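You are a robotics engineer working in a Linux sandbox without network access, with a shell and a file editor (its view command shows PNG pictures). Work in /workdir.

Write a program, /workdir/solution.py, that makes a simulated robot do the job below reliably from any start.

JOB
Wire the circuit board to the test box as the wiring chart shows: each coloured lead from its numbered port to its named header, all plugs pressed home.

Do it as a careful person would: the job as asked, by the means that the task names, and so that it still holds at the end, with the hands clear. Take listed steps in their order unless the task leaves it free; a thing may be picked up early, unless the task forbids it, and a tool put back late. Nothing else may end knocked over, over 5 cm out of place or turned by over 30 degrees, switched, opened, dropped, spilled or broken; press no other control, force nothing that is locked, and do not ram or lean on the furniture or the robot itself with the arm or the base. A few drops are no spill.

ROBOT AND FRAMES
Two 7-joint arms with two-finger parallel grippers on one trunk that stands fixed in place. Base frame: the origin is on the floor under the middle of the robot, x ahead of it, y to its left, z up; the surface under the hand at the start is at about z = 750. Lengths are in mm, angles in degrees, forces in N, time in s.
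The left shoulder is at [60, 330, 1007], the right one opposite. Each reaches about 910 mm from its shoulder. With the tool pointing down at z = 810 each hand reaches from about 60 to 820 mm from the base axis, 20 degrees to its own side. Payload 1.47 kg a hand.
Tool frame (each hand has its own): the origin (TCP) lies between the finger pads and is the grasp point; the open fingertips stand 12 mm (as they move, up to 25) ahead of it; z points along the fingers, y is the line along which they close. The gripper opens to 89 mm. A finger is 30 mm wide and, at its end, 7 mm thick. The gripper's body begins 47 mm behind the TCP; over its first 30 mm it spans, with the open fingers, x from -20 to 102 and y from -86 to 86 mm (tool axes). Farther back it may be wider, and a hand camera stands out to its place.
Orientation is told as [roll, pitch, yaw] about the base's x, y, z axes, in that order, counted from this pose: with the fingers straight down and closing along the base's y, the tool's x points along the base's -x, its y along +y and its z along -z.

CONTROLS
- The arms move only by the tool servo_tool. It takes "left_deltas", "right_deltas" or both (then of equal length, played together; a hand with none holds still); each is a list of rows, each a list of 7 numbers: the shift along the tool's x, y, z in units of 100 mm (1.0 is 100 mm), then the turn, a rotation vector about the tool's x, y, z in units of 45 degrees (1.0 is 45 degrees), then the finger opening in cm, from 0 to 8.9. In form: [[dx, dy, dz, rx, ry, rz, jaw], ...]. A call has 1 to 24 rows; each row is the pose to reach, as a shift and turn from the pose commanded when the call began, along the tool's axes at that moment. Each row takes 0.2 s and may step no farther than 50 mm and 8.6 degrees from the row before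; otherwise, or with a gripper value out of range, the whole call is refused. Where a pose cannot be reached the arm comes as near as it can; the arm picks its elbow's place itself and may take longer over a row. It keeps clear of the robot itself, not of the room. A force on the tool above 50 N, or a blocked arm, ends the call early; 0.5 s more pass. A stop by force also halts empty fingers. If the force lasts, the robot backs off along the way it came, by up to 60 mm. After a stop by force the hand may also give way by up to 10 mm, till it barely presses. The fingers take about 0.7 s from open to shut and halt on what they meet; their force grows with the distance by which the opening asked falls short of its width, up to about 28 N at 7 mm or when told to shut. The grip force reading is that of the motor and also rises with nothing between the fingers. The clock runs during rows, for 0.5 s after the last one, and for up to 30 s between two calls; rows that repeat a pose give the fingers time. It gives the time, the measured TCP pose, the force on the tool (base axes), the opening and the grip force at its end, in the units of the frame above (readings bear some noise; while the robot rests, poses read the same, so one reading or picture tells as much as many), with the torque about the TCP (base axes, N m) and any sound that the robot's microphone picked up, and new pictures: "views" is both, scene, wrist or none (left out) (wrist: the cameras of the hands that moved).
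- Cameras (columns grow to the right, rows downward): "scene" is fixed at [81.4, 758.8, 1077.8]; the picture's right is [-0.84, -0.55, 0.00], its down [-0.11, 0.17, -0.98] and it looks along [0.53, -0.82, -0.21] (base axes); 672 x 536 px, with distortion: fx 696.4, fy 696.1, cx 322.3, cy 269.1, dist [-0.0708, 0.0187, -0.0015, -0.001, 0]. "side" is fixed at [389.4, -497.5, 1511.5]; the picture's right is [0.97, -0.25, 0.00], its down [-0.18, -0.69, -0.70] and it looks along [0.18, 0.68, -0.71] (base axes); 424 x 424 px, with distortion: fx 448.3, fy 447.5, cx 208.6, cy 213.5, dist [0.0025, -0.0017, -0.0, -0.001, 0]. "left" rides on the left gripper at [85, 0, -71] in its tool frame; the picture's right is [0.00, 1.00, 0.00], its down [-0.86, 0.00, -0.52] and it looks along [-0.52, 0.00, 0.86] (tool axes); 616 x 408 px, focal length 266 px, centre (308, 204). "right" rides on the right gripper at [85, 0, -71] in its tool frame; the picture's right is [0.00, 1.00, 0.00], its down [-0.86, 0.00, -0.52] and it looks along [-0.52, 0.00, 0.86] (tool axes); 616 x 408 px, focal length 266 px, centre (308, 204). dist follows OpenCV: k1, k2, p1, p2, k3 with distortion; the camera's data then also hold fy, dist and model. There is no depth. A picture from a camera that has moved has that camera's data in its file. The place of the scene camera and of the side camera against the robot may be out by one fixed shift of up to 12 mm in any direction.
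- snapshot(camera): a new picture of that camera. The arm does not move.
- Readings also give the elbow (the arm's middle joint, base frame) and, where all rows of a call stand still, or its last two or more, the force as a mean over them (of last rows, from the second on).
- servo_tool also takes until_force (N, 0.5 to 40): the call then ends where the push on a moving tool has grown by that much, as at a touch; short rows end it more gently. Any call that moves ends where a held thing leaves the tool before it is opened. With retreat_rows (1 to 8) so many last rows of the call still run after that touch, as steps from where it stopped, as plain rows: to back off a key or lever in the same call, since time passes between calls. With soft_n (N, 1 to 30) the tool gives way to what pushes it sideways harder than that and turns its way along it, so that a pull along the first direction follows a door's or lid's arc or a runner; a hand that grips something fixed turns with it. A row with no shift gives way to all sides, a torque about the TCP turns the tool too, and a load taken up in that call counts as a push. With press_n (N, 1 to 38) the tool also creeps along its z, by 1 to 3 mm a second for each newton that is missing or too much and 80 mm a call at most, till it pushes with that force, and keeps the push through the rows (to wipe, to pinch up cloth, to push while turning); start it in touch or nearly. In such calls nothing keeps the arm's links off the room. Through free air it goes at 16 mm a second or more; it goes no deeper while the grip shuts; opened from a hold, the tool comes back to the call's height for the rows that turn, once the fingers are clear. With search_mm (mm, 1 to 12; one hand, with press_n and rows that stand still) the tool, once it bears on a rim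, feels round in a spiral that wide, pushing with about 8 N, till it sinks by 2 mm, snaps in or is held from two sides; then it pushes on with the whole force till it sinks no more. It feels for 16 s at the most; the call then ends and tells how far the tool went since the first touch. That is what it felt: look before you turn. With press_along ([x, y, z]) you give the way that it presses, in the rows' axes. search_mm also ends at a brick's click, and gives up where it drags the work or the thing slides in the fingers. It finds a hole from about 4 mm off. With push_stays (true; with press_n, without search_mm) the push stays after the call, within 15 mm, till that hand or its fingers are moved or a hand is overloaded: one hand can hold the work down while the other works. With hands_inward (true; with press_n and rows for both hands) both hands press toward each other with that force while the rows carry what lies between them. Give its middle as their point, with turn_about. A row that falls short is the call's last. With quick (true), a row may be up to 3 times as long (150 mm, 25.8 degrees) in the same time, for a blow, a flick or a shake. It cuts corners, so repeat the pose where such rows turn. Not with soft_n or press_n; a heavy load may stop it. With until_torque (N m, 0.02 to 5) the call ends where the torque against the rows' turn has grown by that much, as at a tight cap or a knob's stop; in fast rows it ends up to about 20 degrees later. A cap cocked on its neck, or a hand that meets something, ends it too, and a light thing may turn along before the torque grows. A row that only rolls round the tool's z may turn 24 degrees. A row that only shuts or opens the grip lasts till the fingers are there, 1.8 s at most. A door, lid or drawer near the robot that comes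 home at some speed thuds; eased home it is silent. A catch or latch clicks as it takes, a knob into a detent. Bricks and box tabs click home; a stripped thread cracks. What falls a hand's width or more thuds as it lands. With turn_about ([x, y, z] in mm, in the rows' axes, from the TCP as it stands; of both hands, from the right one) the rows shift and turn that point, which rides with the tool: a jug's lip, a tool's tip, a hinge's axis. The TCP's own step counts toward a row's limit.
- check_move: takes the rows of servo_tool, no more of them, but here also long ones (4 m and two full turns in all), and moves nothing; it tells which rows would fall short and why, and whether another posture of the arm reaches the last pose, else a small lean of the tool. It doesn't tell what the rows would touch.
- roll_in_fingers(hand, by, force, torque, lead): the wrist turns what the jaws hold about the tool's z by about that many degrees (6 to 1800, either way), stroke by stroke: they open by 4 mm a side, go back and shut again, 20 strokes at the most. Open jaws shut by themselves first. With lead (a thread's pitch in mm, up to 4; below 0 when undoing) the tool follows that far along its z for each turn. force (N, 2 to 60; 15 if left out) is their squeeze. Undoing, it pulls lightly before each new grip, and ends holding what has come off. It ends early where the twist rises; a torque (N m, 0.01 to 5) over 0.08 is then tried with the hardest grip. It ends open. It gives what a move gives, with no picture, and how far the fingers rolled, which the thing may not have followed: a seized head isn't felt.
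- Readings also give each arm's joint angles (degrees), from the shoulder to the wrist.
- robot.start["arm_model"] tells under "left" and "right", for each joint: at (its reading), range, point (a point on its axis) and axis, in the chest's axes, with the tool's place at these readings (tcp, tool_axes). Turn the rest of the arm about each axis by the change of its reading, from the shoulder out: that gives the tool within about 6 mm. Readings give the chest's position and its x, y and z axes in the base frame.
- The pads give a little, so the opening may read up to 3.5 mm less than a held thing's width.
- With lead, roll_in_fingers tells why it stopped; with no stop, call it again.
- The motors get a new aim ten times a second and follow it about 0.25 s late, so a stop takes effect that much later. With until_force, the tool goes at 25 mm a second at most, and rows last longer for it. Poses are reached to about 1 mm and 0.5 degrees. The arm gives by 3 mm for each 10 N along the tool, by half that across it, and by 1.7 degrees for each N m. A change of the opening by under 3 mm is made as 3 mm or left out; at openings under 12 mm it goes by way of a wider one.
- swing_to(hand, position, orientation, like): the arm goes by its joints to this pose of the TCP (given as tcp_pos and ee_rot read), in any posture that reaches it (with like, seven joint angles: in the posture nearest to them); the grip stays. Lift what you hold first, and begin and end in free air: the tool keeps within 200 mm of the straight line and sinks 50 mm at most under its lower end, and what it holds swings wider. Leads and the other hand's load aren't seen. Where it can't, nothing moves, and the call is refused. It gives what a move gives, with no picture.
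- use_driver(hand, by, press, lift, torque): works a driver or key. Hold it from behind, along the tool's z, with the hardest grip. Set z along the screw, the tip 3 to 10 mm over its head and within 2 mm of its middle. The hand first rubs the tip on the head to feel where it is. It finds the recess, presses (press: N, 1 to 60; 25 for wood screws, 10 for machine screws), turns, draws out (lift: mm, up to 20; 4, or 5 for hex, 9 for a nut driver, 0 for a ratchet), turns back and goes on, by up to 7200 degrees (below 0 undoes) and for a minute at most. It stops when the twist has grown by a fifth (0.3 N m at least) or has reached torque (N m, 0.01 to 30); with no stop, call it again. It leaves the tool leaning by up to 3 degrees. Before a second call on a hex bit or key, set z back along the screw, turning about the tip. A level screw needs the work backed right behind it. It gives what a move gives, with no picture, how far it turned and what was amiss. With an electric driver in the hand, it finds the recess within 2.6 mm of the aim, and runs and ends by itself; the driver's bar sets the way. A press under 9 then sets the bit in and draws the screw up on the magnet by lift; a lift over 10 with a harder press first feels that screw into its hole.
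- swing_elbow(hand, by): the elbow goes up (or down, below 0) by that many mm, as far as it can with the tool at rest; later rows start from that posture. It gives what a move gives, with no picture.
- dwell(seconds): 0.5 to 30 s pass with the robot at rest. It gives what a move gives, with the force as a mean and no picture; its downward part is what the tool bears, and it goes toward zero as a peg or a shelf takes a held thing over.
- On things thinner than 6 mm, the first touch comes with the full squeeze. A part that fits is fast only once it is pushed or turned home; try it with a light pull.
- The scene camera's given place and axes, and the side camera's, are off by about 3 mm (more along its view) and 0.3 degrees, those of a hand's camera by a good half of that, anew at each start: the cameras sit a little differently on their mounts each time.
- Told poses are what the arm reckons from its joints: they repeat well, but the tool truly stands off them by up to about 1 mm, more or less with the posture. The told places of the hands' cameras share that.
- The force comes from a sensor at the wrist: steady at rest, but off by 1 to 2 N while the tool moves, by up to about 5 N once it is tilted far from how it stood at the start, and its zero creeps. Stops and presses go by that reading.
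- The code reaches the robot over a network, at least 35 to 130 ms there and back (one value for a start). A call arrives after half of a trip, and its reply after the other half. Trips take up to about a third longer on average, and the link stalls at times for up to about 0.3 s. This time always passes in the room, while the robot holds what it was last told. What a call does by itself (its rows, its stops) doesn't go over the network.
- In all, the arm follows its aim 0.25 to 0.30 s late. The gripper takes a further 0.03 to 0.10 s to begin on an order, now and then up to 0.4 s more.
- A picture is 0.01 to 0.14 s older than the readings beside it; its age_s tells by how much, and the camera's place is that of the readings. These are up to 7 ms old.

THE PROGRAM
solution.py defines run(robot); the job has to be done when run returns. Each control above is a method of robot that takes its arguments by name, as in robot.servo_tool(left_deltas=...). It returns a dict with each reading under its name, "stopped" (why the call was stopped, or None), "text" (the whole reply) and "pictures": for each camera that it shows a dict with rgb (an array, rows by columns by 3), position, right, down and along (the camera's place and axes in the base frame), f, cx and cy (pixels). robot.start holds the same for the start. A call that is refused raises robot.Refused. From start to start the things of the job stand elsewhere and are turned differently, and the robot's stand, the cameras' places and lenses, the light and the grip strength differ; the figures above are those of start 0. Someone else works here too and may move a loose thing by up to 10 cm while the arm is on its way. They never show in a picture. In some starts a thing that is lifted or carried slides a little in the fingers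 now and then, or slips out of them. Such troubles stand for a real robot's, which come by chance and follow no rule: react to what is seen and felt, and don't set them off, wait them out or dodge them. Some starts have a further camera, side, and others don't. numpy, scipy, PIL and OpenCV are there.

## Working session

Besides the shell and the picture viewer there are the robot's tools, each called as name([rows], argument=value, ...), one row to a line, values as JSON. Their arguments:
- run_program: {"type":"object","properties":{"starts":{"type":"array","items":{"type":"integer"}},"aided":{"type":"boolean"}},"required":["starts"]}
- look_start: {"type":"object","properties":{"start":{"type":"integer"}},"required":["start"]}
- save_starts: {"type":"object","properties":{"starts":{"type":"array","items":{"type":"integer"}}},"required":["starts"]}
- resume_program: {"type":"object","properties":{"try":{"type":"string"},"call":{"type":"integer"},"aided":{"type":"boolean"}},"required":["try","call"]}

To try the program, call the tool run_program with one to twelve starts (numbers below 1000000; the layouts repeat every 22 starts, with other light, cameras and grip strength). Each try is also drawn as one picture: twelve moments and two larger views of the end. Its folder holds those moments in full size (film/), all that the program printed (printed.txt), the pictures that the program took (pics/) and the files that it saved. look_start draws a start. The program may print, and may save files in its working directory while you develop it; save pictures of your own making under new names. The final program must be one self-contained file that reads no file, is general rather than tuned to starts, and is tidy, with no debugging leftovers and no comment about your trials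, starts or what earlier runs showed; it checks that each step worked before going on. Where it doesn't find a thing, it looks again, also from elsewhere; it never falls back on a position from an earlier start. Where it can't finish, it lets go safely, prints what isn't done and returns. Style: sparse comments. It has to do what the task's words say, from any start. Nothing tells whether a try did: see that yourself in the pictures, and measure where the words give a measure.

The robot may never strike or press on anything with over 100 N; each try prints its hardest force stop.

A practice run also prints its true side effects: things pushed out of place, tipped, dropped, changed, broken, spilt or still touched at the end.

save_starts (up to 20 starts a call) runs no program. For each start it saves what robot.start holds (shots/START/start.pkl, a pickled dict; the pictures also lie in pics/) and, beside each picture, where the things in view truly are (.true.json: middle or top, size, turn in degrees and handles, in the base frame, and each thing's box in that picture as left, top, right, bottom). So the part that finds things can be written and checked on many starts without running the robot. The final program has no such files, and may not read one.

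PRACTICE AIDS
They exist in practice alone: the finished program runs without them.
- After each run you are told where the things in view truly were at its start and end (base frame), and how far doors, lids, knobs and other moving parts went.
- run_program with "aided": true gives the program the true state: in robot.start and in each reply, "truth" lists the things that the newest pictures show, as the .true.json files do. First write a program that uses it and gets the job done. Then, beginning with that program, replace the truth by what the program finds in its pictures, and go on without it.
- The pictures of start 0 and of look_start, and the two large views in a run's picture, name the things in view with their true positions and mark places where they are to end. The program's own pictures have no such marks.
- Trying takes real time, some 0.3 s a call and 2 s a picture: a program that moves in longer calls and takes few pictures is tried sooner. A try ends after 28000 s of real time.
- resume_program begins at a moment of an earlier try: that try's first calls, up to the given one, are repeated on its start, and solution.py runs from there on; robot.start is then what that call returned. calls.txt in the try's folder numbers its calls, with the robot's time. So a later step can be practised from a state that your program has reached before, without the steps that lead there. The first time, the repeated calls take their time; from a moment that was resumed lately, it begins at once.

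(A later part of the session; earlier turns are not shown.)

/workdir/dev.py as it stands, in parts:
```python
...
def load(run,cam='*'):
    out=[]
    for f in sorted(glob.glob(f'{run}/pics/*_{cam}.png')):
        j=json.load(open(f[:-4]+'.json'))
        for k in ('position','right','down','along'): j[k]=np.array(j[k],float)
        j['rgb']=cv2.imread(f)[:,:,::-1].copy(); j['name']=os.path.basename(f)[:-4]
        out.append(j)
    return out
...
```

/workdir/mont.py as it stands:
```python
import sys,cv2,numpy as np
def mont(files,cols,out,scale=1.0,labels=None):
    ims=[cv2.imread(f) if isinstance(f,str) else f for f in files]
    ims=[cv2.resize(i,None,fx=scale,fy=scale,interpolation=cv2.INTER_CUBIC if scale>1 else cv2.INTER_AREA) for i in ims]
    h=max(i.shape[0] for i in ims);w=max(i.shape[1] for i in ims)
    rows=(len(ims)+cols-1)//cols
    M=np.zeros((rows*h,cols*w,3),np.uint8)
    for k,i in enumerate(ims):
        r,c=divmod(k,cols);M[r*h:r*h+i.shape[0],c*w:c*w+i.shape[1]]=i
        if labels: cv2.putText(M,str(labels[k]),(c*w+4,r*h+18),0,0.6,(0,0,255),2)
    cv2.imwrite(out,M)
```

View /workdir/start0/pics/000_side.png

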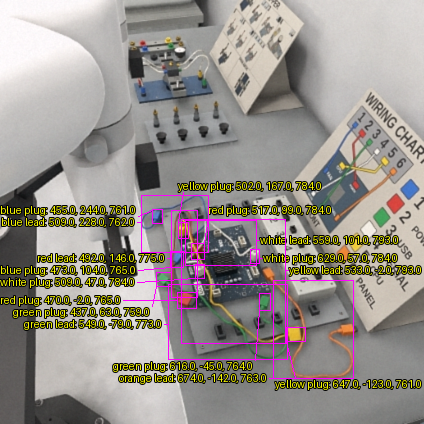

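```bash
cd /workdir; python -c "
from mont import mont
import glob
f=sorted(glob.glob('runs/004_start6/pics/*_right.png'))
print(f)
mont([f[1],f[4],f[6],f[8]],2,'v/a.png',1.4)
"; cat runs/006_start6/log.txt | cut -c1-230 | head -60
```

```text
['runs/004_start6/pics/000_right.png', 'runs/004_start6/pics/007_right.png', 'runs/004_start6/pics/008_right.png', 'runs/004_start6/pics/009_right.png', 'runs/004_start6/pics/011_right.png', 'runs/004_start6/pics/012_right.png', 'runs/004_start6/pics/013_right.png', 'runs/004_start6/pics/014_right.png', 'runs/004_start6/pics/016_right.png', 'runs/004_start6/pics/017_right.png', 'runs/004_start6/pics/018_right.png', 'runs/004_start6/pics/019_right.png']
above t=133.1 p=[508.7, 66.1, 832.7] r=[-0.2, 0.0, -180.0] F=[-0.1, 0.7, 9.4] w=6.8 [] [([508.0, 64.0, 795.0], -180.0, 11)] 13
in t=134.1 p=[508.7, 66.2, 832.7] r=[-0.2, 0.0, 180.0] F=[-1.2, -0.1, 12.1] w=6.8 []  17
in t=135.1 p=[508.8, 66.3, 832.6] r=[-0.2, -0.1, 180.0] F=[-2.5, -0.6, 15.4] w=6.8 []  19
in t=136.1 p=[509.0, 66.5, 832.6] r=[-0.2, -0.1, 180.0] F=[-3.9, -1.2, 18.6] w=6.8 []  21
in t=137.1 p=[508.9, 66.6, 832.6] r=[-0.3, 0.0, 180.0] F=[-4.2, -1.1, 21.6] w=6.8 []  23
in t=138.1 p=[509.0, 66.7, 832.7] r=[-0.2, 0.0, 180.0] F=[-5.2, -1.7, 24.9] w=6.8 []  26
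in t=139.0 p=[509.2, 67.0, 832.7] r=[-0.2, 0.0, 180.0] F=[-6.7, -2.2, 28.2] w=6.8 []  28
in t=140.0 p=[509.3, 68.3, 832.6] r=[-0.2, 0.0, -180.0] F=[-7.5, -2.0, 31.1] w=6.8 []  30
in t=141.0 p=[509.4, 68.8, 832.5] r=[-0.3, 0.1, -180.0] F=[-8.1, -1.8, 33.9] w=6.8 []  32
seated t=142.0 p=[509.3, 68.9, 832.5] r=[-0.3, 0.1, -180.0] F=[-7.9, -1.6, 33.9] w=6.8 [] [([508.0, 65.0, 795.0], 180.0, 15)] 35
pull t=143.0 p=[509.4, 68.8, 832.5] r=[-0.4, 0.0, -179.9] F=[-7.5, -0.7, 30.7] w=6.8 []  37
pull t=144.0 p=[509.4, 68.7, 832.5] r=[-0.5, 0.0, -179.9] F=[-6.0, 0.1, 27.6] w=6.8 []  39
pull t=145.0 p=[509.2, 68.7, 832.5] r=[-0.4, 0.1, -180.0] F=[-4.2, -0.1, 24.2] w=6.8 []  41
pull t=146.0 p=[509.1, 68.0, 832.6] r=[-0.5, 0.1, -179.9] F=[-3.2, 1.1, 20.8] w=6.8 []  44
pull t=147.0 p=[508.9, 67.5, 832.6] r=[-0.4, 0.1, -180.0] F=[-2.8, 0.4, 18.2] w=6.8 []  45
pull t=147.9 p=[508.9, 67.3, 832.5] r=[-0.4, 0.1, -180.0] F=[-1.7, 0.8, 14.6] w=6.8 []  47
pull t=148.9 p=[508.8, 66.4, 832.8] r=[-0.3, 0.1, -180.0] F=[-0.8, 0.5, 11.7] w=6.8 []  49
pull t=149.9 p=[508.8, 66.2, 832.8] r=[-0.2, 0.0, 180.0] F=[-0.4, 0.3, 8.8] w=6.4 []  51
pull t=150.9 p=[508.5, 65.7, 832.6] r=[-0.2, 0.0, 180.0] F=[0.1, 0.2, 5.7] w=6.4 []  52
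out t=151.9 p=[505.1, 64.9, 842.3] r=[0.0, -0.4, 180.0] F=[0.0, 0.4, -0.2] w=6.4 [] [([505.0, 64.0, 804.0], 179.0, 5)] 55
above t=160.3 p=[508.7, 65.8, 832.7] r=[0.2, -0.6, -0.1] F=[-0.1, -0.8, 14.0] w=6.4 [] [([508.0, 66.0, 795.0], -4.0, 6)] 75
in t=161.3 p=[509.2, 66.3, 832.5] r=[0.3, -0.7, -0.1] F=[-0.7, -0.7, 16.7] w=6.4 []  78
in t=162.3 p=[510.0, 66.6, 832.4] r=[0.3, -0.8, -0.2] F=[0.1, -1.4, 19.2] w=6.4 []  80
in t=163.3 p=[510.6, 66.8, 832.1] r=[0.4, -0.8, -0.1] F=[-1.0, -1.5, 22.0] w=6.4 []  81
in t=164.2 p=[510.8, 67.0, 832.0] r=[0.4, -0.8, -0.2] F=[-1.1, -2.3, 25.0] w=6.4 []  84
in t=165.2 p=[511.1, 67.1, 831.9] r=[0.4, -0.8, -0.2] F=[-2.4, -3.4, 28.3] w=6.4 []  85
in t=166.2 p=[511.1, 67.0, 831.9] r=[0.5, -0.8, -0.2] F=[-2.3, -3.5, 30.9] w=6.4 []  88
in t=167.2 p=[511.3, 67.0, 831.9] r=[0.5, -0.7, -0.2] F=[-3.5, -4.6, 34.3] w=6.4 []  90
in t=168.2 p=[511.6, 67.0, 831.8] r=[0.5, -0.7, -0.1] F=[-4.1, -4.9, 36.0] w=6.4 []  92
seated t=169.2 p=[512.1, 67.1, 831.6] r=[0.5, -0.7, -0.1] F=[-3.8, -4.8, 35.6] w=6.4 [] [([509.0, 66.0, 794.0], -4.0, 14)] 94
pull t=170.2 p=[512.3, 67.0, 831.6] r=[0.4, -0.6, -0.1] F=[-3.6, -4.6, 34.4] w=6.4 []  97
pull t=171.2 p=[512.3, 66.7, 831.6] r=[0.4, -0.7, -0.1] F=[-2.5, -4.0, 31.2] w=6.4 []  99
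pull t=172.2 p=[512.3, 66.6, 831.6] r=[0.4, -0.8, -0.1] F=[-0.6, -3.4, 27.8] w=6.4 []  101
pull t=173.2 p=[512.1, 66.6, 831.5] r=[0.4, -0.9, -0.2] F=[0.7, -2.5, 24.6] w=6.4 []  104
pull t=174.2 p=[511.9, 66.5, 831.5] r=[0.4, -1.0, -0.2] F=[1.9, -1.4, 21.4] w=6.4 []  106
pull t=175.2 p=[511.7, 66.2, 831.6] r=[0.4, -1.0, -0.2] F=[3.0, -0.6, 18.3] w=6.4 []  108
pull t=176.1 p=[511.3, 65.7, 832.0] r=[0.3, -0.9, -0.2] F=[2.8, -0.4, 15.8] w=6.4 []  110
pull t=177.1 p=[510.8, 65.5, 832.1] r=[0.3, -1.0, -0.2] F=[3.6, 0.2, 12.8] w=6.4 []  112
pull t=178.1 p=[510.2, 65.6, 832.2] r=[0.2, -0.9, -0.2] F=[3.4, 0.2, 10.4] w=6.4 []  114
out t=179.2 p=[502.6, 63.7, 838.0] r=[-0.5, 0.2, -0.1] F=[0.0, 0.2, -0.4] w=6.4 [] [([502.0, 64.0, 800.0], -4.0, 4)] 116
above t=180.4 p=[510.2, 67.6, 832.6] r=[0.3, -0.1, 0.4] F=[-0.9, -1.7, 8.3] w=6.4 [] [([508.0, 67.0, 795.0], -4.0, 13)] 119
search t=197.2 p=[505.1, 65.7, 833.9] r=[0.4, -0.5, -0.9] F=[1.8, -0.9, 8.3] w=6.0 ['the right tool went since the first touch: [-5.2, -1.6, 1.5]'] [([506.0, 66.0, 795.0], -4.0, 3)] 157
out t=199.0 p=[501.8, 66.3, 857.8] r=[0.1, 0.1, -0.8] F=[-0.2, 0.4, -0.6] w=6.0 [] [([503.0, 66.0, 819.0], -4.0, 1)] 162
above t=200.6 p=[507.6, 66.1, 833.5] r=[0.4, -0.4, 0.2] F=[0.9, -0.3, 9.3] w=6.0 [] [([507.0, 66.0, 795.0], -3.0, 7)] 167
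search t=217.4 p=[501.9, 64.0, 833.9] r=[0.5, -0.6, 0.1] F=[1.9, 1.0, 7.7] w=6.0 ['the right tool went since the first touch: [-5.4, -2.1, 0.3]'] [([504.0, 65.0, 795.0], -7.0, 2)] 202
out t=219.2 p=[499.6, 62.9, 857.8] r=[0.1, -0.1, 0.1] F=[0.0, 0.3, -0.5] w=6.0 [] [([502.0, 63.0, 819.0], -8.0, 4)] 207
```

View /workdir/v/a.png

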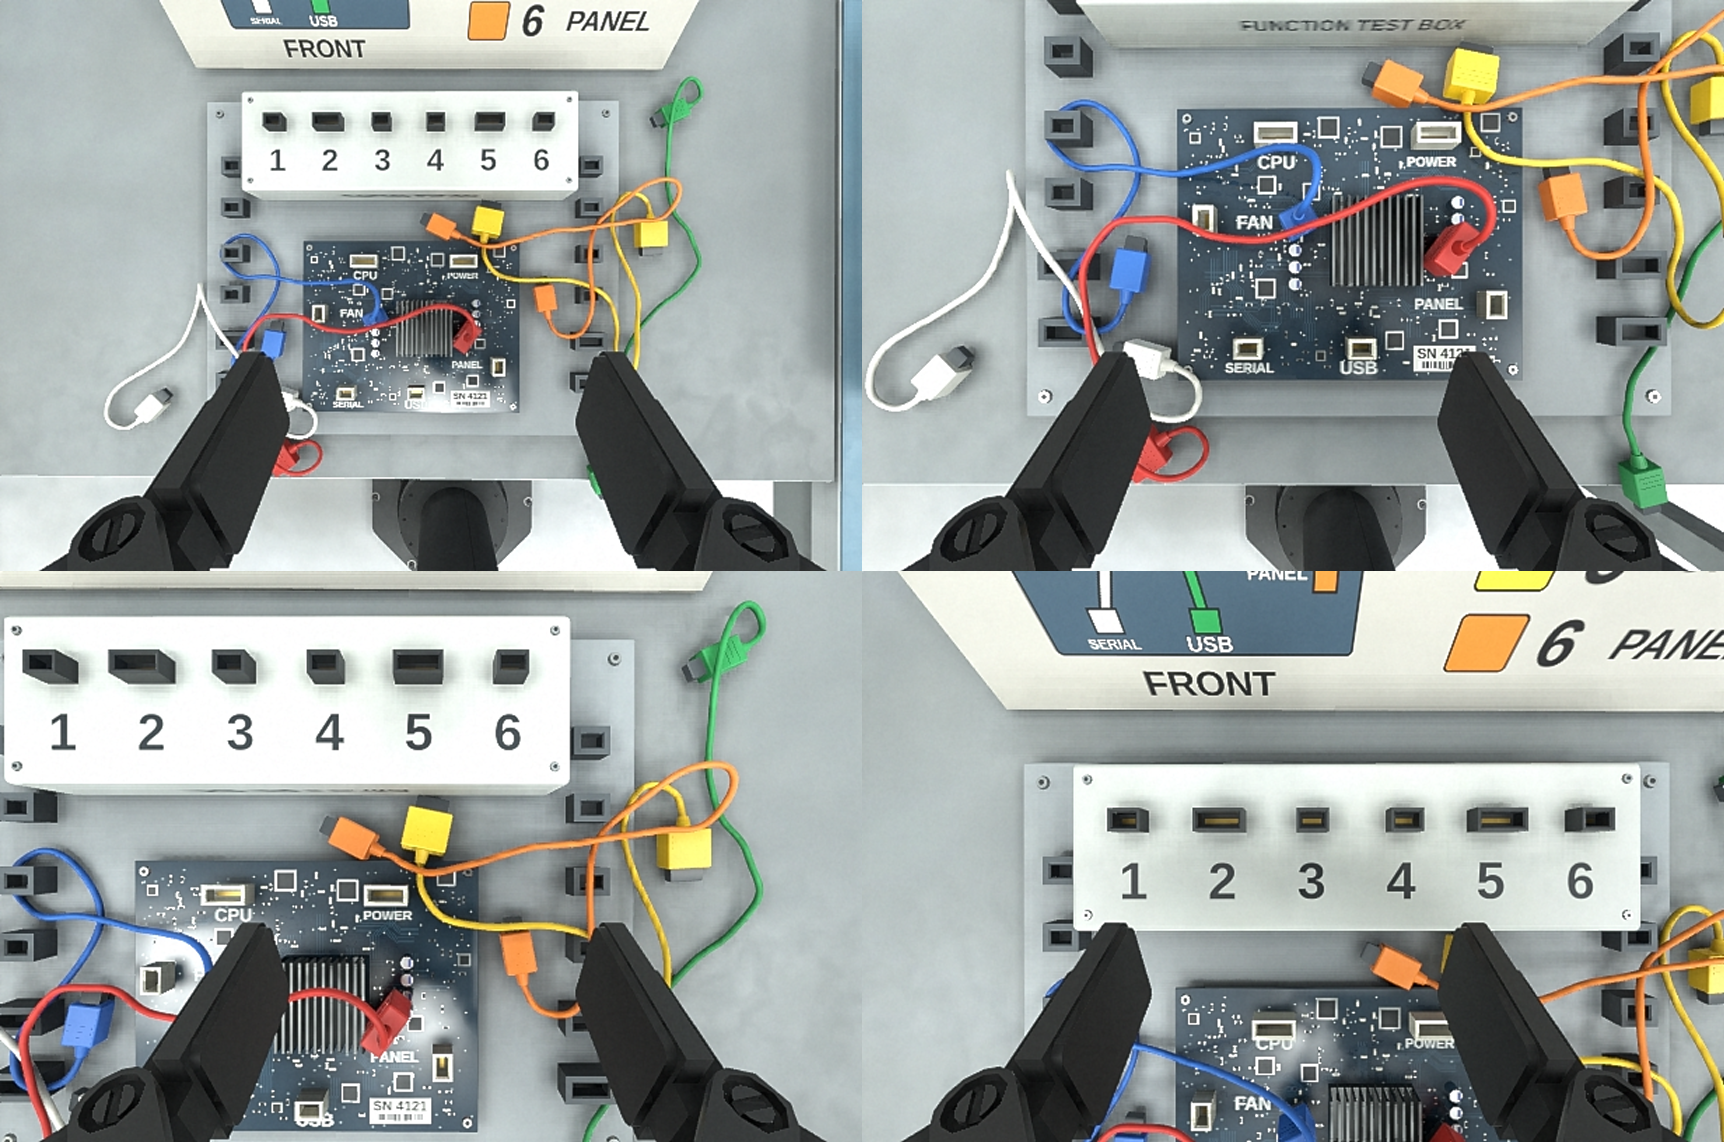

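```bash
cd /workdir; python -c "
import pickle,json,glob,numpy as np
s=pickle.load(open('shots/0/start.pkl','rb'))
print(s.keys())
for h in('left','right'):
    m=s['arm_model'][h]
    for k,v in m.items(): print(h,k,v)
print({k:(v if k!='rgb' else v.shape) for k,v in s['pictures']['left'].items()})
for i in range(24):
    s=pickle.load(open(f'shots/{i}/start.pkl','rb'))
    T={}
    for f in glob.glob(f'shots/{i}/pics/*.true.json'):
        j=json.load(open(f)); j=j if isinstance(j,list) else j.get('things',j)
        for t in j: T[t['name'],tuple(t['centre'])]=t
    z=sorted(round(k[1][2]) for k in T if 'plug' in k[0])
    print(i,s['left_tcp_pos'],s['right_tcp_pos'],s['chest position'],round(s['pictures']['left']['f'],1),z[:5],len(z),set(k[0] for k in T if 'plug' not in k[0] and 'lead' not in k[0]))
"
```

```text
dict_keys(['stopped', 'text', 't', 'left_tcp_pos', 'left_ee_rot', 'left_ft_force', 'left_ft_torque', 'left_gripper_width', 'left_gripper_force', 'left_joint angles', 'left_elbow', 'right_tcp_pos', 'right_ee_rot', 'right_ft_force', 'right_ft_torque', 'right_gripper_width', 'right_gripper_force', 'right_joint angles', 'right_elbow', 'chest position', 'chest axes', 'pictures', 'arm_model'])
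left at [75.05, -36.18, -44.0, 125.24, -24.36, 83.15, -139.74]
left range [[-175.0, 175.0], [-116.0, 118.0], [-175.0, 175.0], [-3.0, 181.0], [-175.0, 175.0], [-95.0, 178.0], [-175.0, 175.0]]
left point [[60.0, 330.0, 0.0], [60.0, 330.0, 0.0], [15.4, 497.1, 236.5], [58.5, 477.1, 258.8], [345.3, 276.6, 288.2], [345.3, 276.6, 288.2], [403.3, 227.4, 191.2]]
left axis [[0.0, 0.0, -1.0], [0.9662, 0.2579, 0.0], [0.1523, -0.5704, -0.8071], [0.5504, 0.7272, -0.4101], [-0.7583, 0.641, 0.1188], [0.6455, 0.7638, -0.0007], [0.0, 0.0009, 1.0]]
left slides [False, False, False, False, False, False, False]
left tcp [403.3, 227.3, 41.4]
left tool_axes [[-1.0, -0.001, 0.0], [-0.001, 1.0, -0.0009], [0.0, -0.0009, -1.0]]
right at [61.55, -22.15, -22.04, 113.42, -8.08, 87.23, -138.68]
right range [[-175.0, 175.0], [-116.0, 118.0], [-175.0, 175.0], [-3.0, 181.0], [-175.0, 175.0], [-95.0, 178.0], [-175.0, 175.0]]
right point [[60.0, -330.0, 0.0], [60.0, -330.0, 0.0], [7.4, -427.1, 271.4], [46.2, -396.9, 289.7], [312.8, -176.5, 350.1], [312.8, -176.5, 350.1], [369.9, -126.2, 253.2]]
right axis [[0.0, 0.0, 1.0], [-0.8793, 0.4763, 0.0], [-0.1796, -0.3315, 0.9262], [-0.6494, 0.7472, 0.1415], [0.7494, 0.6604, -0.0474], [-0.6611, 0.7503, 0.001], [0.0, 0.0014, -1.0]]
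right slides [False, False, False, False, False, False, False]
right tcp [369.9, -126.0, 103.4]
right tool_axes [[-1.0, -0.0011, 0.0], [-0.0011, 1.0, 0.0014], [0.0, 0.0014, -1.0]]
{'position': array([ 318.1,  226.5, 1118.5]), 'right': array([-2.1e-03,  1.0e+00, -1.0e-04]), 'down': array([0.8561, 0.0018, 0.5167]), 'along': array([ 0.5167,  0.0011, -0.8561]), 'f': 265.7, 'cx': 308.0, 'cy': 204.0, 'age_s': 0.027, 'rgb': (408, 616, 3)}
0 [403.3, 227.3, 1048.4] [370.1, -126.0, 1110.5] [-0.0, 0.1, 1007.0] 265.7 [759, 761, 761, 764, 765] 10 set()
1 [380.3, 95.9, 1076.4] [380.4, -263.9, 1063.9] [-0.2, 0.0, 1007.1] 265.7 [756, 757, 764, 765, 765] 10 set()
2 [449.0, 112.2, 1038.6] [416.0, -202.8, 1069.3] [0.1, 0.1, 1007.0] 265.7 [756, 762, 764, 765, 765] 10 set()
3 [452.7, 394.0, 1010.2] [521.6, -67.3, 1041.2] [-0.0, -0.0, 1006.8] 265.7 [760, 761, 762, 764, 765] 10 set()
4 [459.6, 272.1, 1007.1] [416.0, -202.9, 1078.0] [0.1, -0.2, 1007.1] 265.7 [756, 757, 761, 762, 765] 10 set()
5 [449.4, 107.0, 1040.4] [390.1, -249.7, 1068.1] [-0.0, 0.1, 1007.0] 265.7 [756, 759, 764, 765, 766] 10 set()
6 [394.5, 240.6, 1108.5] [438.7, -148.8, 1053.1] [0.1, -0.0, 1007.1] 265.7 [756, 756, 756, 757, 757] 10 set()
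7 [367.6, 476.2, 1018.2] [462.7, 13.6, 1095.6] [0.1, -0.0, 1007.1] 265.7 [756, 761, 764, 765, 765] 10 set()
8 [424.7, 183.2, 1035.8] [441.0, -140.7, 1022.2] [0.0, 0.2, 1006.9] 265.7 [756, 756, 758, 758, 764] 10 set()
9 [432.2, 164.7, 1063.7] [364.0, -143.4, 1106.5] [0.2, 0.1, 1007.0] 265.7 [756, 757, 764, 764, 764] 10 set()
10 [455.6, 313.3, 1024.4] [389.1, -47.2, 1073.3] [-0.1, 0.1, 1007.0] 265.7 [758, 761, 764, 765, 765] 10 set()
11 [392.4, 245.1, 1105.3] [390.3, -37.2, 1085.9] [-0.0, -0.1, 1007.1] 265.7 [756, 760, 764, 764, 765] 10 set()
12 [427.4, 175.6, 1061.9] [427.1, -176.7, 1012.4] [0.1, 0.0, 1006.9] 265.7 [756, 757, 758, 763, 764] 10 set()
13 [382.0, 86.6, 1060.1] [400.9, -231.6, 1042.3] [-0.1, 0.1, 1007.0] 265.7 [756, 757, 764, 764, 765] 10 set()
14 [452.9, 282.2, 1038.5] [437.8, -150.0, 1055.0] [-0.1, 0.2, 1007.0] 265.7 [756, 756, 760, 764, 764] 10 set()
15 [377.9, 102.6, 1092.6] [481.9, -275.4, 1009.6] [0.1, -0.1, 1006.9] 265.7 [756, 757, 764, 764, 764] 10 set()
16 [422.1, 189.9, 1006.8] [353.3, -167.8, 1107.9] [0.0, -0.0, 1006.8] 265.7 [756, 757, 761, 762, 764] 10 set()
17 [429.1, 174.1, 1022.9] [443.0, -134.6, 1057.3] [-0.1, 0.0, 1007.1] 265.7 [764, 764, 764, 764, 765] 10 set()
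18 [379.2, 264.6, 1090.8] [459.0, -62.2, 1030.2] [-0.1, 0.0, 1007.0] 265.7 [756, 756, 764, 764, 766] 10 set()
19 [433.0, 162.2, 1045.9] [423.3, -186.1, 1010.5] [-0.0, -0.2, 1007.1] 265.7 [758, 762, 762, 764, 765] 10 set()
20 [422.3, 190.1, 1026.8] [450.7, -105.8, 1051.8] [0.0, -0.1, 1007.0] 265.7 [758, 760, 764, 764, 766] 10 set()
21 [412.7, 209.5, 1056.7] [457.5, -69.4, 1034.2] [-0.1, -0.1, 1007.2] 265.7 [757, 759, 759, 764, 764] 10 set()
22 [384.3, 257.6, 1087.7] [379.6, -96.5, 1066.4] [0.1, -0.0, 1007.0] 265.7 [759, 761, 761, 764, 765] 10 set()
23 [380.4, 94.4, 1103.3] [441.5, -301.7, 1048.1] [-0.0, 0.1, 1006.8] 265.7 [756, 757, 764, 764, 765] 10 set()
```

```bash
cd /workdir; mkdir -p old; mv src/base.py e1.py e2.py e3.py gm.py ba.py old/; 
cat > src/a_core.py <<'EOF'
"""Wire the board to the test box: find each loose plug, pick it, hand it over if it lies flat, press it home."""
import itertools
import math
import time
from dataclasses import dataclass

import cv2
import numpy as np
from scipy import ndimage
from scipy.sparse import csgraph, csr_matrix
from scipy.spatial import cKDTree
from scipy.spatial.transform import Rotation

cv2.setNumThreads(1)

HANDS = ('left', 'right')
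OTHER = {'left': 'right', 'right': 'left'}
SIDE = {'left': 1, 'right': -1}
EX, EY, UP = np.eye(3)
DOWN_POSE = np.diag([-1.0, 1.0, -1.0])
CAM_POS = np.array([85.0, 0.0, -71.0])
CAM_AXES = np.array([[0, -0.8562, -0.5167], [1, 0, 0], [0, -0.5167, 0.8562]])
TABLE_Z = 750.0

# The wiring chart: port 1 to 6, in this order.
CHART = (('blue', 'FAN'), ('red', 'POWER'), ('green', 'USB'),
         ('white', 'SERIAL'), ('yellow', 'CPU'), ('orange', 'PANEL'))
COLOURS = tuple(colour for colour, _ in CHART)
WHITE = COLOURS.index('white')
WIDTH = (16.0, 24.0, 16.0, 16.0, 24.0, 16.0)

# A plug's own axes: x through its thickness, y along its width, z towards the nose; origin mid-body.
THICK, BODY, NOSE, RELIEF, CORD = 12.0, 11.0, 8.0, 7.0, 1.6

# The fixture's own frame: origin on the table under the board's middle, x towards the test box.
HEADERS = {'FAN': (12, 78, 0), 'POWER': (57, -45, 1), 'USB': (-56, -5, 1),
           'SERIAL': (-56, 55, 1), 'CPU': (57, 40, 1), 'PANEL': (-33, -75, 0)}
TABLE_EDGE, CHART_FOOT, CHART_LEAN = -142.0, 213.0, 0.45


@dataclass(eq=False)
class Socket:
    name: str
    colour: int
    mouth: np.ndarray
    wide: np.ndarray
    is_port: bool

    def box(self):
        half = np.where(self.wide[:2] > 0, WIDTH[self.colour] / 2 - 0.7, 5.3)
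        return [*(self.mouth[:2] - half), self.mouth[2] - 11, *(self.mouth[:2] + half), self.mouth[2]]


PORTS = [Socket(f'port {c + 1}', c, np.array([164.0, 105 - 42 * c, 56]), EY, True) for c in range(6)]
PINS = [Socket(name, c, np.array([*HEADERS[name][:2], 26.6]), np.eye(3)[HEADERS[name][2]], False)
        for c, (_, name) in enumerate(CHART)]
SOCKETS = PORTS + PINS


def fixture_parts():
    parts = [('plate', [-100, -184, 0, 198, 184, 8]), ('board', [-75, -95, 14, 75, 95, 15.6]),
             ('box', [110, -133, 8, 188, 133, 45]), ('sink', [-26, -35, 15.6, 20, 11, 33])]
    parts += [('port' if s.is_port else 'header', s.box()) for s in SOCKETS]
    for x, y in itertools.product((-48, -12, 28, 64, 104, 140), (155, -155)):
        half = 13.8 if x < 0 else 9.8
        parts.append(('holder', [x - 7.8, y - half, 8, x + 7.8, y + half, 21]))
    parts += [('can', [-26.3, 25.7, 15.6, -1.7, 32.3, 27]), ('can', [-12.3, -59.3, 15.6, 21.3, -52.7, 27])]
    return [kind for kind, _ in parts], np.array([box for _, box in parts], float).reshape(-1, 2, 3)


PART_KINDS, PART_BOXES = fixture_parts()
CORNERS = np.array(list(itertools.product((0, 1), repeat=3)))


def unit(v):
    v = np.asarray(v, float)
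    return v / (np.linalg.norm(v, axis=-1, keepdims=True) + 1e-12)


def norm(v):
    return np.linalg.norm(v, axis=-1)


def spin(rotvec):
    return Rotation.from_rotvec(rotvec).as_matrix()


def turn(axis, degrees):
    return spin(unit(axis) * math.radians(degrees))


def rotvec(R):
    return Rotation.from_matrix(R).as_rotvec()


def between(a, b):
    return np.degrees(np.arccos(np.clip((unit(a) * unit(b)).sum(-1), -1, 1)))


def swing(a, b):
    """The least rotation that takes direction a to direction b."""
    return spin(unit(np.cross(a, b)) * np.radians(between(a, b))[..., None])


def frame(y, z):
    z = unit(z)
    x = unit(np.cross(y, z))
    return np.stack(np.broadcast_arrays(x, np.cross(z, x), z), -1)


def skew(v):
    return np.cross(np.eye(3), np.asarray(v, float)[..., None, :])


def corners(box):
    return np.take_along_axis(np.asarray(box, float), CORNERS, 0)


def tool_pose(yaw, pitch=0.0):
    return turn(UP, yaw) @ turn(EY, pitch) @ DOWN_POSE


def fingertip(opening):
    return math.sqrt(55 ** 2 - (opening / 2 - 8.935) ** 2) - 30.04


def gripper_boxes(opening):
    """Pads, backings, knuckles and links of both fingers, then body, cable box, camera, bracket and wrist."""
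    tip, w = fingertip(opening), opening / 2
    finger = [(15, w, w + 7, tip - 38, tip), (8, w + 7, w + 13, tip - 45, tip - 10),
              (12, w + 1, w + 22, tip - 58, tip - 38), (12, 12, max(58, w + 42), -62, tip - 58)]
    boxes = [[-x, min(s * y0, s * y1), z0, x, max(s * y0, s * y1), z1]
             for x, y0, y1, z0, z1 in finger for s in (1, -1)]
    boxes += [[-30, -50, -150, 30, 50, -47], [-55, -17, -125, -30, 17, -80], [70, -16, -100, 106, 16, -60],
              [30, -8, -125, 75, 8, -85], [-45, -45, -260, 45, 45, -150]]
    return np.array(boxes, float).reshape(-1, 2, 3)


def box_distance(points, boxes):
    """Signed distance from each point to each box (last axis)."""
    gap = np.abs(points[..., None, :] - boxes.mean(1)) - (boxes[:, 1] - boxes[:, 0]) / 2
    return norm(np.maximum(gap, 0)) + np.minimum(gap.max(-1), 0)


def sample(image, uv):
    shape = uv.shape[:-1]
    flat = uv.reshape(-1, 2).astype(np.float32)
    count = len(flat)
    flat = np.concatenate([flat, np.zeros((1024 - count % 1024, 2), np.float32)]).reshape(-1, 1024, 2)
    out = cv2.remap(image, flat, None, cv2.INTER_LINEAR, borderMode=cv2.BORDER_REPLICATE)
    return out.reshape(-1, *image.shape[2:])[:count].reshape(*shape, *image.shape[2:])
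EOF
cat > src/b_calib.py <<'EOF'
class View:
    """A hand camera's picture; pos and axes are in the fixture's frame once it is registered."""

    def __init__(self, picture, hand, reading):
        self.hand = hand
        self.rgb = np.asarray(picture['rgb'])
        self.f = float(picture['f'])
        self.centre = np.array([picture['cx'], picture['cy']]) - 0.5
        self.told_pos = np.array(picture['position'], float)
        self.told_axes = spin(rotvec(np.stack([picture[k] for k in ('right', 'down', 'along')], 1)))
        self.pos, self.axes = self.told_pos, self.told_axes
        self.reading = {k: v for k, v in reading.items() if k.startswith(HANDS)}
        self.grippers, self.limbs = {}, []
        self.labels = None

    def project(self, points):
        local = (points - self.pos) @ self.axes
        return local[..., :2] / np.maximum(local[..., 2:], 1.0) * self.f + self.centre

    def depth_of(self, points):
        return (points - self.pos) @ self.axes[:, 2]

    def robot_mask(self):
        mask = np.zeros(self.rgb.shape[:2], np.uint8)
        solids = [corners(box + [[-1.5], [1.5]]) @ R.T + p
                  for hand, (p, R, opening) in self.grippers.items()
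                  for box in gripper_boxes(opening)[:9 if hand == self.hand else None]]
        for solid in solids + self.limbs:
            depth = self.depth_of(solid) - 12
            i, j = np.nonzero((depth[:, None] > 0) & (depth < 0))
            cuts = solid[i] + (solid[j] - solid[i]) * (depth[i] / (depth[i] - depth[j]))[:, None]
            ahead = np.concatenate([solid[depth > 0], cuts])
            if len(ahead) > 2:
                cv2.fillConvexPoly(mask, cv2.convexHull(self.project(ahead).round().astype(np.int32)), 1)
        return mask


def edge_samples():
    """Points on the edges of the fixture's dark and bright parts, each with its two faces' normals."""
    rows = []
    for kind, box in zip(PART_KINDS, PART_BOXES):
        if kind not in ('board', 'port', 'holder', 'header'):
            continue
        middle, half = box.mean(0), (box[1] - box[0]) / 2
        for axis, s1, s2 in itertools.product(range(3), (1, -1), (1, -1)):
            along, n1, n2 = np.roll(np.eye(3), -axis, 0) * [[1], [s1], [s2]]
            if kind == 'header' and (n1 + n2)[2] <= 0:
                continue
            count = max(2, int(half[axis] / (4 if kind == 'board' else 2)))
            for t in np.linspace(-1, 1, count + 2)[1:-1]:
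                rows.append([middle + half * (along * t + n1 + n2), along, n1, n2,
                             [1 if kind == 'header' else -1] * 3])
    return np.array(rows).transpose(1, 0, 2)


FIXTURE_EDGES = edge_samples()


def outline(view, points, along, n1, n2):
    """Which edge points lie on their part's outline, their pixels, and the outward normals there."""
    to_camera = view.pos - points
    seen = ((to_camera * n1).sum(-1) > 0) != ((to_camera * n2).sum(-1) > 0)
    uv = view.project(points)
    normal = unit((view.project(points + along * 0.2) - uv)[..., ::-1] * [1, -1])
    normal *= np.sign(((view.project(points + (n1 + n2) * 0.2) - uv) * normal).sum(-1, keepdims=True))
    return seen & (view.depth_of(points) > 20), uv, normal


def pixel_gradient(view, points, normal):
    """How far a pixel moves along the normal when its point moves (per mm, in the fixture's axes)."""
    local = (points - view.pos) @ view.axes
    slope = -(normal * local[..., :2]).sum(-1, keepdims=True) / local[..., 2:]
    return (np.concatenate([normal, slope], -1) * view.f / local[..., 2:]) @ view.axes.T


def find_fixture(views):
    """Match the dark board and the white box from above; gives the score and (x, y, yaw) in the base frame."""
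    cell = 4.0
    xs, ys = np.arange(-100, 1150, cell), np.arange(-950, 950, cell)
    layers = []
    for z in (15.0, 45.0):
        grid = np.stack(np.broadcast_arrays(xs[:, None], ys, TABLE_Z + z), -1)
        total, weight = np.zeros(grid.shape[:2], np.float32), np.zeros(grid.shape[:2], np.float32)
        for view in views:
            grey = cv2.GaussianBlur(view.rgb.mean(2).astype(np.float32), (0, 0), 1)
            free = np.pad(1.0 - view.robot_mask()[1:-1, 1:-1], 1).astype(np.float32)
            uv = view.project(grid)
            ok = sample(free, uv) * (view.depth_of(grid) > 50)
            total += ok * np.clip(sample(grey, uv) / np.median(grey[free > 0]) - 1, -0.5, 0.3)
            weight += ok
        layers.append(total / np.maximum(weight, 1))
    reach = np.arange(-54, 55) * cell
    best = (-np.inf, None)
    for yaw in np.radians(np.arange(-90, 91, 2.5)):
        x = reach[:, None] * math.cos(yaw) + reach * math.sin(yaw)
        y = reach * math.cos(yaw) - reach[:, None] * math.sin(yaw)
        score = 0
        for layer, box, sign in zip(layers, PART_BOXES[1:3], (-1, 1)):
            inset = np.minimum.reduce([x - box[0, 0], box[1, 0] - x, y - box[0, 1], box[1, 1] - y])
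            inner, ring = (inset > 0) & (inset < 20), (inset <= 0) & (inset > -16)
            kernel = sign * (inner / inner.sum() - ring / ring.sum())
            score = score + cv2.filter2D(layer, -1, kernel.astype(np.float32))
        i, j = np.unravel_index(score.argmax(), score.shape)
        if score[i, j] > best[0]:
            best = (score[i, j], (xs[i], ys[j], yaw))
    return best


class Calibration:
    """Kalman filter over the fixture's place and both hand cameras' mounts, fed by the fixture's edges."""
    ARM_NOISE = np.array([0.5] * 3 + [0.002] * 3) ** 2

    def __init__(self):
        self.state = np.zeros(16)
        self.cov = np.diag(np.array(([2, 2, 3] + [0.004] * 3) * 2 + [8, 8, 0.3, 0.04]) ** 2)

    def put(self, x, y, yaw):
        self.state[12:] = x, y, TABLE_Z, yaw

    def axes(self):
        return spin(UP * self.state[15])

    def to_fixture(self, p, R=np.eye(3)):
        F = self.axes()
        return (p - self.state[12:15]) @ F, F.T @ R

    def to_base(self, p, R=np.eye(3)):
        F = self.axes()
        return p @ F.T + self.state[12:15], F @ R

    def mount(self, hand):
        return self.state[6 * HANDS.index(hand):][:6]

    def place(self, view):
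        mount = self.mount(view.hand)
        view.pos, view.axes = self.to_fixture(view.told_pos + view.told_axes @ mount[:3],
                                              view.told_axes @ spin(mount[3:]))
        for hand in HANDS:
            view.grippers[hand] = (*self.to_fixture(*told_pose(view.reading, hand)),
                                   view.reading[hand + '_gripper_width'])
        p, R, _ = view.grippers[OTHER[view.hand]]
        elbow = self.to_fixture(np.array(view.reading[OTHER[view.hand] + '_elbow']))[0]
        cube = (CORNERS - 0.5) * 110
        view.limbs = [np.concatenate([cube + p - R[:, 2] * 250, cube + elbow])]

    def register(self, view, ranges=(3, 2, 1.5)):
        """Set the view's pose from the edges that it shows; gives the share of edges that fit."""
        self.place(view)
        pos, axes = view.pos, view.axes
        A = np.zeros((6, 16))
        first = 6 * HANDS.index(view.hand)
        A[:3, first:first + 3] = A[3:, first + 3:first + 6] = axes
        A[:3, 12:15] = -self.axes().T
        A[:, 15] = -np.r_[np.cross(UP, pos), UP]
        prior = A @ self.cov @ A.T + np.diag(self.ARM_NOISE)
        stiff = np.linalg.inv(prior)
        rgb = view.rgb.astype(np.float32)
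        grey = rgb.mean(2)
        bad = ((rgb.max(2) - rgb.min(2) > 70) | (view.robot_mask() > 0)).astype(np.uint8)
        bad[[0, -1]] = bad[:, [0, -1]] = 1
        bad = cv2.dilate(bad, np.ones((5, 5), np.uint8))
        delta, share, info = np.zeros(6), 0.0, stiff
        for reach in ranges:
            seen, uv, normal = outline(view, *FIXTURE_EDGES[:4])
            seen &= sample(bad, uv) == 0
            if seen.sum() < 12:
                self.place(view)
                return 0.0
            points, sign, uv, normal = FIXTURE_EDGES[0][seen], FIXTURE_EDGES[4][seen, :1], uv[seen], normal[seen]
            steps = np.arange(-reach - 0.75, reach + 0.76, 0.25)
            profile = sample(grey, uv[:, None] + normal[:, None] * steps[:, None]) * sign
            slope = profile[:, :-6] - profile[:, 6:]
            peak = slope.argmax(1)
            ok = (slope.max(1) > 15) & (peak > 0) & (peak < slope.shape[1] - 1)
            gradient = pixel_gradient(view, points, normal)[ok]
            J = -np.concatenate([gradient, np.cross(points[ok] - view.pos, gradient)], 1)
            miss = steps[peak[ok] + 3] + J @ delta
            for _ in range(4):
                weight = 1 / (1 + ((miss - J @ delta) / (reach / 3.5)) ** 2) / 0.9 ** 2
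                info = J.T @ (J * weight[:, None]) + stiff
                delta = np.linalg.solve(info, J.T @ (weight * miss))
            view.pos, view.axes = pos + delta[:3], spin(delta[3:]) @ axes
            share = (np.abs(miss - J @ delta) < 0.7).sum() / seen.sum()
        if share < 0.3:
            self.place(view)
            return share
        gain = self.cov @ A.T @ stiff
        self.state += gain @ delta
        self.cov -= gain @ (prior - np.linalg.inv(info)) @ gain.T
        return share


def told_pose(reading, hand):
    R = Rotation.from_euler('xyz', reading[hand + '_ee_rot'], degrees=True).as_matrix() @ DOWN_POSE
    return np.array(reading[hand + '_tcp_pos'], float), R
EOF
cat > build.py <<'EOF'
import glob,sys
def source(extra=()):
    return '\n\n'.join(open(f).read().rstrip('\n')+'\n' for f in sorted(glob.glob('/workdir/src/*.py'))+list(extra))
if __name__=='__main__':
    open('/workdir/solution.py','w').write(source(sys.argv[1:]))
EOF
cat > lib.py <<'EOF'
import glob,pickle,json,os,sys
for _f in sorted(glob.glob('/workdir/src/*.py')): exec(compile(open(_f).read(),_f,'exec'))
from mont import mont
np.set_printoptions(precision=2,suppress=True,linewidth=200)
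EOF
cat > t1.py <<'EOF'
from lib import *
for i in range(24):
    s=pickle.load(open(f'shots/{i}/start.pkl','rb'));t=time.time()
    V=[View(s['pictures'][h],h,s) for h in HANDS]
    c=Calibration()
    for v in V: c.place(v)
    sc,fx=find_fixture(V);t1=time.time()-t
    c.put(*fx)
    sh=[c.register(v,(7,5,3,2,1.5)) for v in V]
    print(i,round(sc,2),np.array(fx)*[1,1,57.3],c.state[12:]*[1,1,1,57.3],np.array(sh),round(t1,2),round(time.time()-t-t1,2))
EOF
python t1.py
```

```text
0 0.33 [560.  70.   0.] [562.63  70.34 750.     0.07] [0.81 0.79] 1.43 0.09
1 0.36 [564. -78.   0.] [563.89 -80.81 750.    -0.03] [0.93 0.9 ] 1.26 0.09
2 0.31 [564. -78.   0.] [563.86 -80.16 749.98  -0.03] [0.87 0.82] 1.56 0.12
3 0.4 [564.  74.   0.] [562.46  71.29 750.     0.12] [0.78 0.87] 1.43 0.08
4 0.36 [ 676.   -798.     75.01] [ 676.   -798.    750.     75.01] [0.   0.07] 1.33 0.06
5 0.36 [560.  -74.   -2.5] [563.83 -80.38 750.    -0.31] [0.85 0.64] 1.17 0.07
6 0.34 [ 672.   -706.     75.01] [ 672.   -706.    750.     75.01] [0.   0.04] 1.58 0.08
7 0.42 [456. 414.  45.] [455.08 412.03 750.01  44.94] [0.55 0.86] 1.36 0.06
8 0.31 [560. -26.   0.] [564.21 -30.48 749.99   0.1 ] [0.84 0.72] 1.58 0.09
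9 0.36 [560.  26.   0.] [562.28  21.39 750.     0.03] [0.89 0.82] 1.68 0.1
10 0.38 [556. 122.   0.] [562.76 119.28 749.95  -0.05] [0.81 0.88] 1.65 0.09
11 0.39 [ 684.   -666.     75.01] [ 684.   -666.    750.     75.01] [0.   0.06] 1.45 0.08
12 0.34 [924.   110.   -87.51] [924.   110.   750.   -87.51] [0.18 0.16] 1.74 0.09
13 0.3 [548.  22.   0.] [560.07  22.16 750.02   0.19] [0.29 0.81] 1.6 0.1
14 0.32 [560.  18.   0.] [563.28  19.55 750.    -0.12] [0.86 0.83] 1.65 0.09
15 0.35 [928.     2.   -87.51] [928.     2.   750.   -87.51] [0.15 0.13] 1.79 0.09
16 0.33 [ 684.   -866.     72.51] [ 684.   -866.    750.     72.51] [0. 0.] 1.66 0.08
17 0.28 [564.  18.   0.] [563.75  19.19 749.99  -0.09] [0.6  0.56] 1.47 0.07
18 0.34 [932.   158.   -87.51] [932.   158.   750.   -87.51] [0.18 0.17] 1.15 0.08
19 0.31 [ 684.   -762.     70.01] [ 684.   -762.    750.     70.01] [0.   0.19] 1.08 0.06
20 0.33 [548.  70.   0.] [562.58  70.03 750.01  -0.03] [0.88 0.68] 1.3 0.08
21 0.36 [560.   74.   -2.5] [563.14  69.89 750.03   0.04] [0.91 0.48] 1.36 0.07
22 0.36 [560.  70.   0.] [562.94  71.15 749.98   0.14] [0.76 0.87] 1.37 0.07
23 0.34 [924.     6.   -87.51] [924.     6.   750.   -87.51] [0.22 0.13] 1.29 0.09
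```

```bash
cd /workdir; python - <<'EOF'
s=open('src/b_calib.py').read()
a=s.index('def find_fixture');b=s.index('class Calibration')
s=s[:a]+'''def fixture_guesses(views):
    """Match the dark board and the white box from above; gives likely (x, y, yaw) in the base frame."""
    cell = 4.0
    xs, ys = np.arange(0, 1050, cell), np.arange(-800, 800, cell)
    layers = []
    for z in (15.0, 45.0):
        grid = np.stack(np.broadcast_arrays(xs[:, None], ys, TABLE_Z + z), -1)
        total, weight = np.zeros((2, *grid.shape[:2]), np.float32)
        for view in views:
            grey = cv2.GaussianBlur(view.rgb.min(2).astype(np.float32), (0, 0), 1)
            free = np.pad(1.0 - view.robot_mask()[1:-1, 1:-1], 1).astype(np.float32)
            uv = view.project(grid)
            ok = sample(free, uv) * (view.depth_of(grid) > 50)
            total += ok * np.clip(sample(grey, uv) / np.median(grey[free > 0]) - 1, -0.5, 0.3)
            weight += ok
        layers.append(total / np.maximum(weight, 1))
    reach = np.arange(-54, 55) * cell
    guesses = []
    for yaw in np.radians(np.arange(-90, 91, 3)):
        x = reach[:, None] * math.cos(yaw) + reach * math.sin(yaw)
        y = reach * math.cos(yaw) - reach[:, None] * math.sin(yaw)
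        score = 1
        for layer, box, sign in zip(layers, PART_BOXES[1:3], (-1, 1)):
            inset = np.minimum.reduce([x - box[0, 0], box[1, 0] - x, y - box[0, 1], box[1, 1] - y])
            inner, ring = (inset > 0) & (inset < 20), (inset <= 0) & (inset > -16)
            kernel = sign * (inner / inner.sum() - ring / ring.sum())
            score = score * np.maximum(cv2.filter2D(layer, -1, kernel.astype(np.float32)), 0)
        i, j = np.unravel_index(score.argmax(), score.shape)
        guesses.append((-score[i, j], xs[i], ys[j], yaw))
    return [guess[1:] for guess in sorted(guesses)[:10]]


def calibrate(views):
    """The calibration that fits these pictures best, or None where they don't show the fixture."""
    for view in views:
        Calibration().place(view)
    best, best_share = None, 0.55
    for guess in fixture_guesses(views):
        trial = Calibration()
        trial.state[12:] = guess[0], guess[1], TABLE_Z, guess[2]
        shares = sorted(trial.register(view, (8, 6, 4, 3, 2, 1.5)) for view in views)
        share = np.mean(shares[-2:])
        if share > best_share:
            best, best_share = trial, share
    return best


'''+s[b:]
s=s.replace('''    def put(self, x, y, yaw):
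        self.state[12:] = x, y, TABLE_Z, yaw

''','')
open('src/b_calib.py','w').write(s)
EOF
cat > t1.py <<'EOF'
from lib import *
for i in range(24):
    s=pickle.load(open(f'shots/{i}/start.pkl','rb'));t=time.time()
    V=[View(s['pictures'][h],h,s) for h in HANDS]
    c=calibrate(V);t1=time.time()-t
    if c is None: print(i,None);continue
    sh=[c.register(v) for v in V]
    print(i,c.state[12:]*[1,1,1,57.3],np.array(sh),round(t1,2),round(time.time()-t-t1,2))
EOF
python t1.py
```

```text
0 [554.26  71.41 749.99   0.28] [0.34 0.76] 1.84 0.08
1 [563.58 -80.76 750.    -0.03] [0.93 0.91] 1.83 0.08
2 [563.47 -80.09 749.98  -0.03] [0.88 0.81] 1.85 0.08
3 [561.82  71.11 750.     0.14] [0.79 0.88] 1.44 0.06
4 [563.45 -30.45 749.97  -0.1 ] [0.85 0.74] 1.63 0.08
5 [564.29 -80.67 750.    -0.27] [0.85 0.66] 2.2 0.08
6 [562.33  69.02 750.05  -0.13] [0.73 0.86] 2.18 0.09
7 [455.3  411.87 750.02  44.95] [0.54 0.87] 1.87 0.06
8 [564.28 -30.54 749.99   0.1 ] [0.86 0.73] 1.42 0.06
9 [562.13  21.26 750.     0.02] [0.87 0.83] 1.88 0.06
10 [562.85 119.17 749.95  -0.03] [0.81 0.86] 1.45 0.06
11 [563.04 119.37 750.02   0.09] [0.82 0.79] 1.5 0.06
12 None
13 [563.94  21.02 750.04  -0.05] [0.84 0.82] 1.51 0.07
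14 [563.41  19.61 750.    -0.11] [0.86 0.83] 1.76 0.07
15 [561.7  -81.67 750.02  -0.16] [0.59 0.85] 1.62 0.06
16 [563.95 -79.78 750.02   0.2 ] [0.74 0.88] 1.66 0.05
17 None
18 [564.28  69.5  749.99   0.09] [0.88 0.9 ] 1.41 0.05
19 None
20 [562.37  70.04 750.01  -0.03] [0.89 0.67] 1.51 0.08
21 [563.12  69.86 750.03   0.05] [0.91 0.5 ] 1.7 0.07
22 [561.91  70.91 749.99   0.07] [0.76 0.84] 1.9 0.07
23 [566.35 -80.12 749.95  -0.06] [0.72 0.84] 1.7 0.08
```

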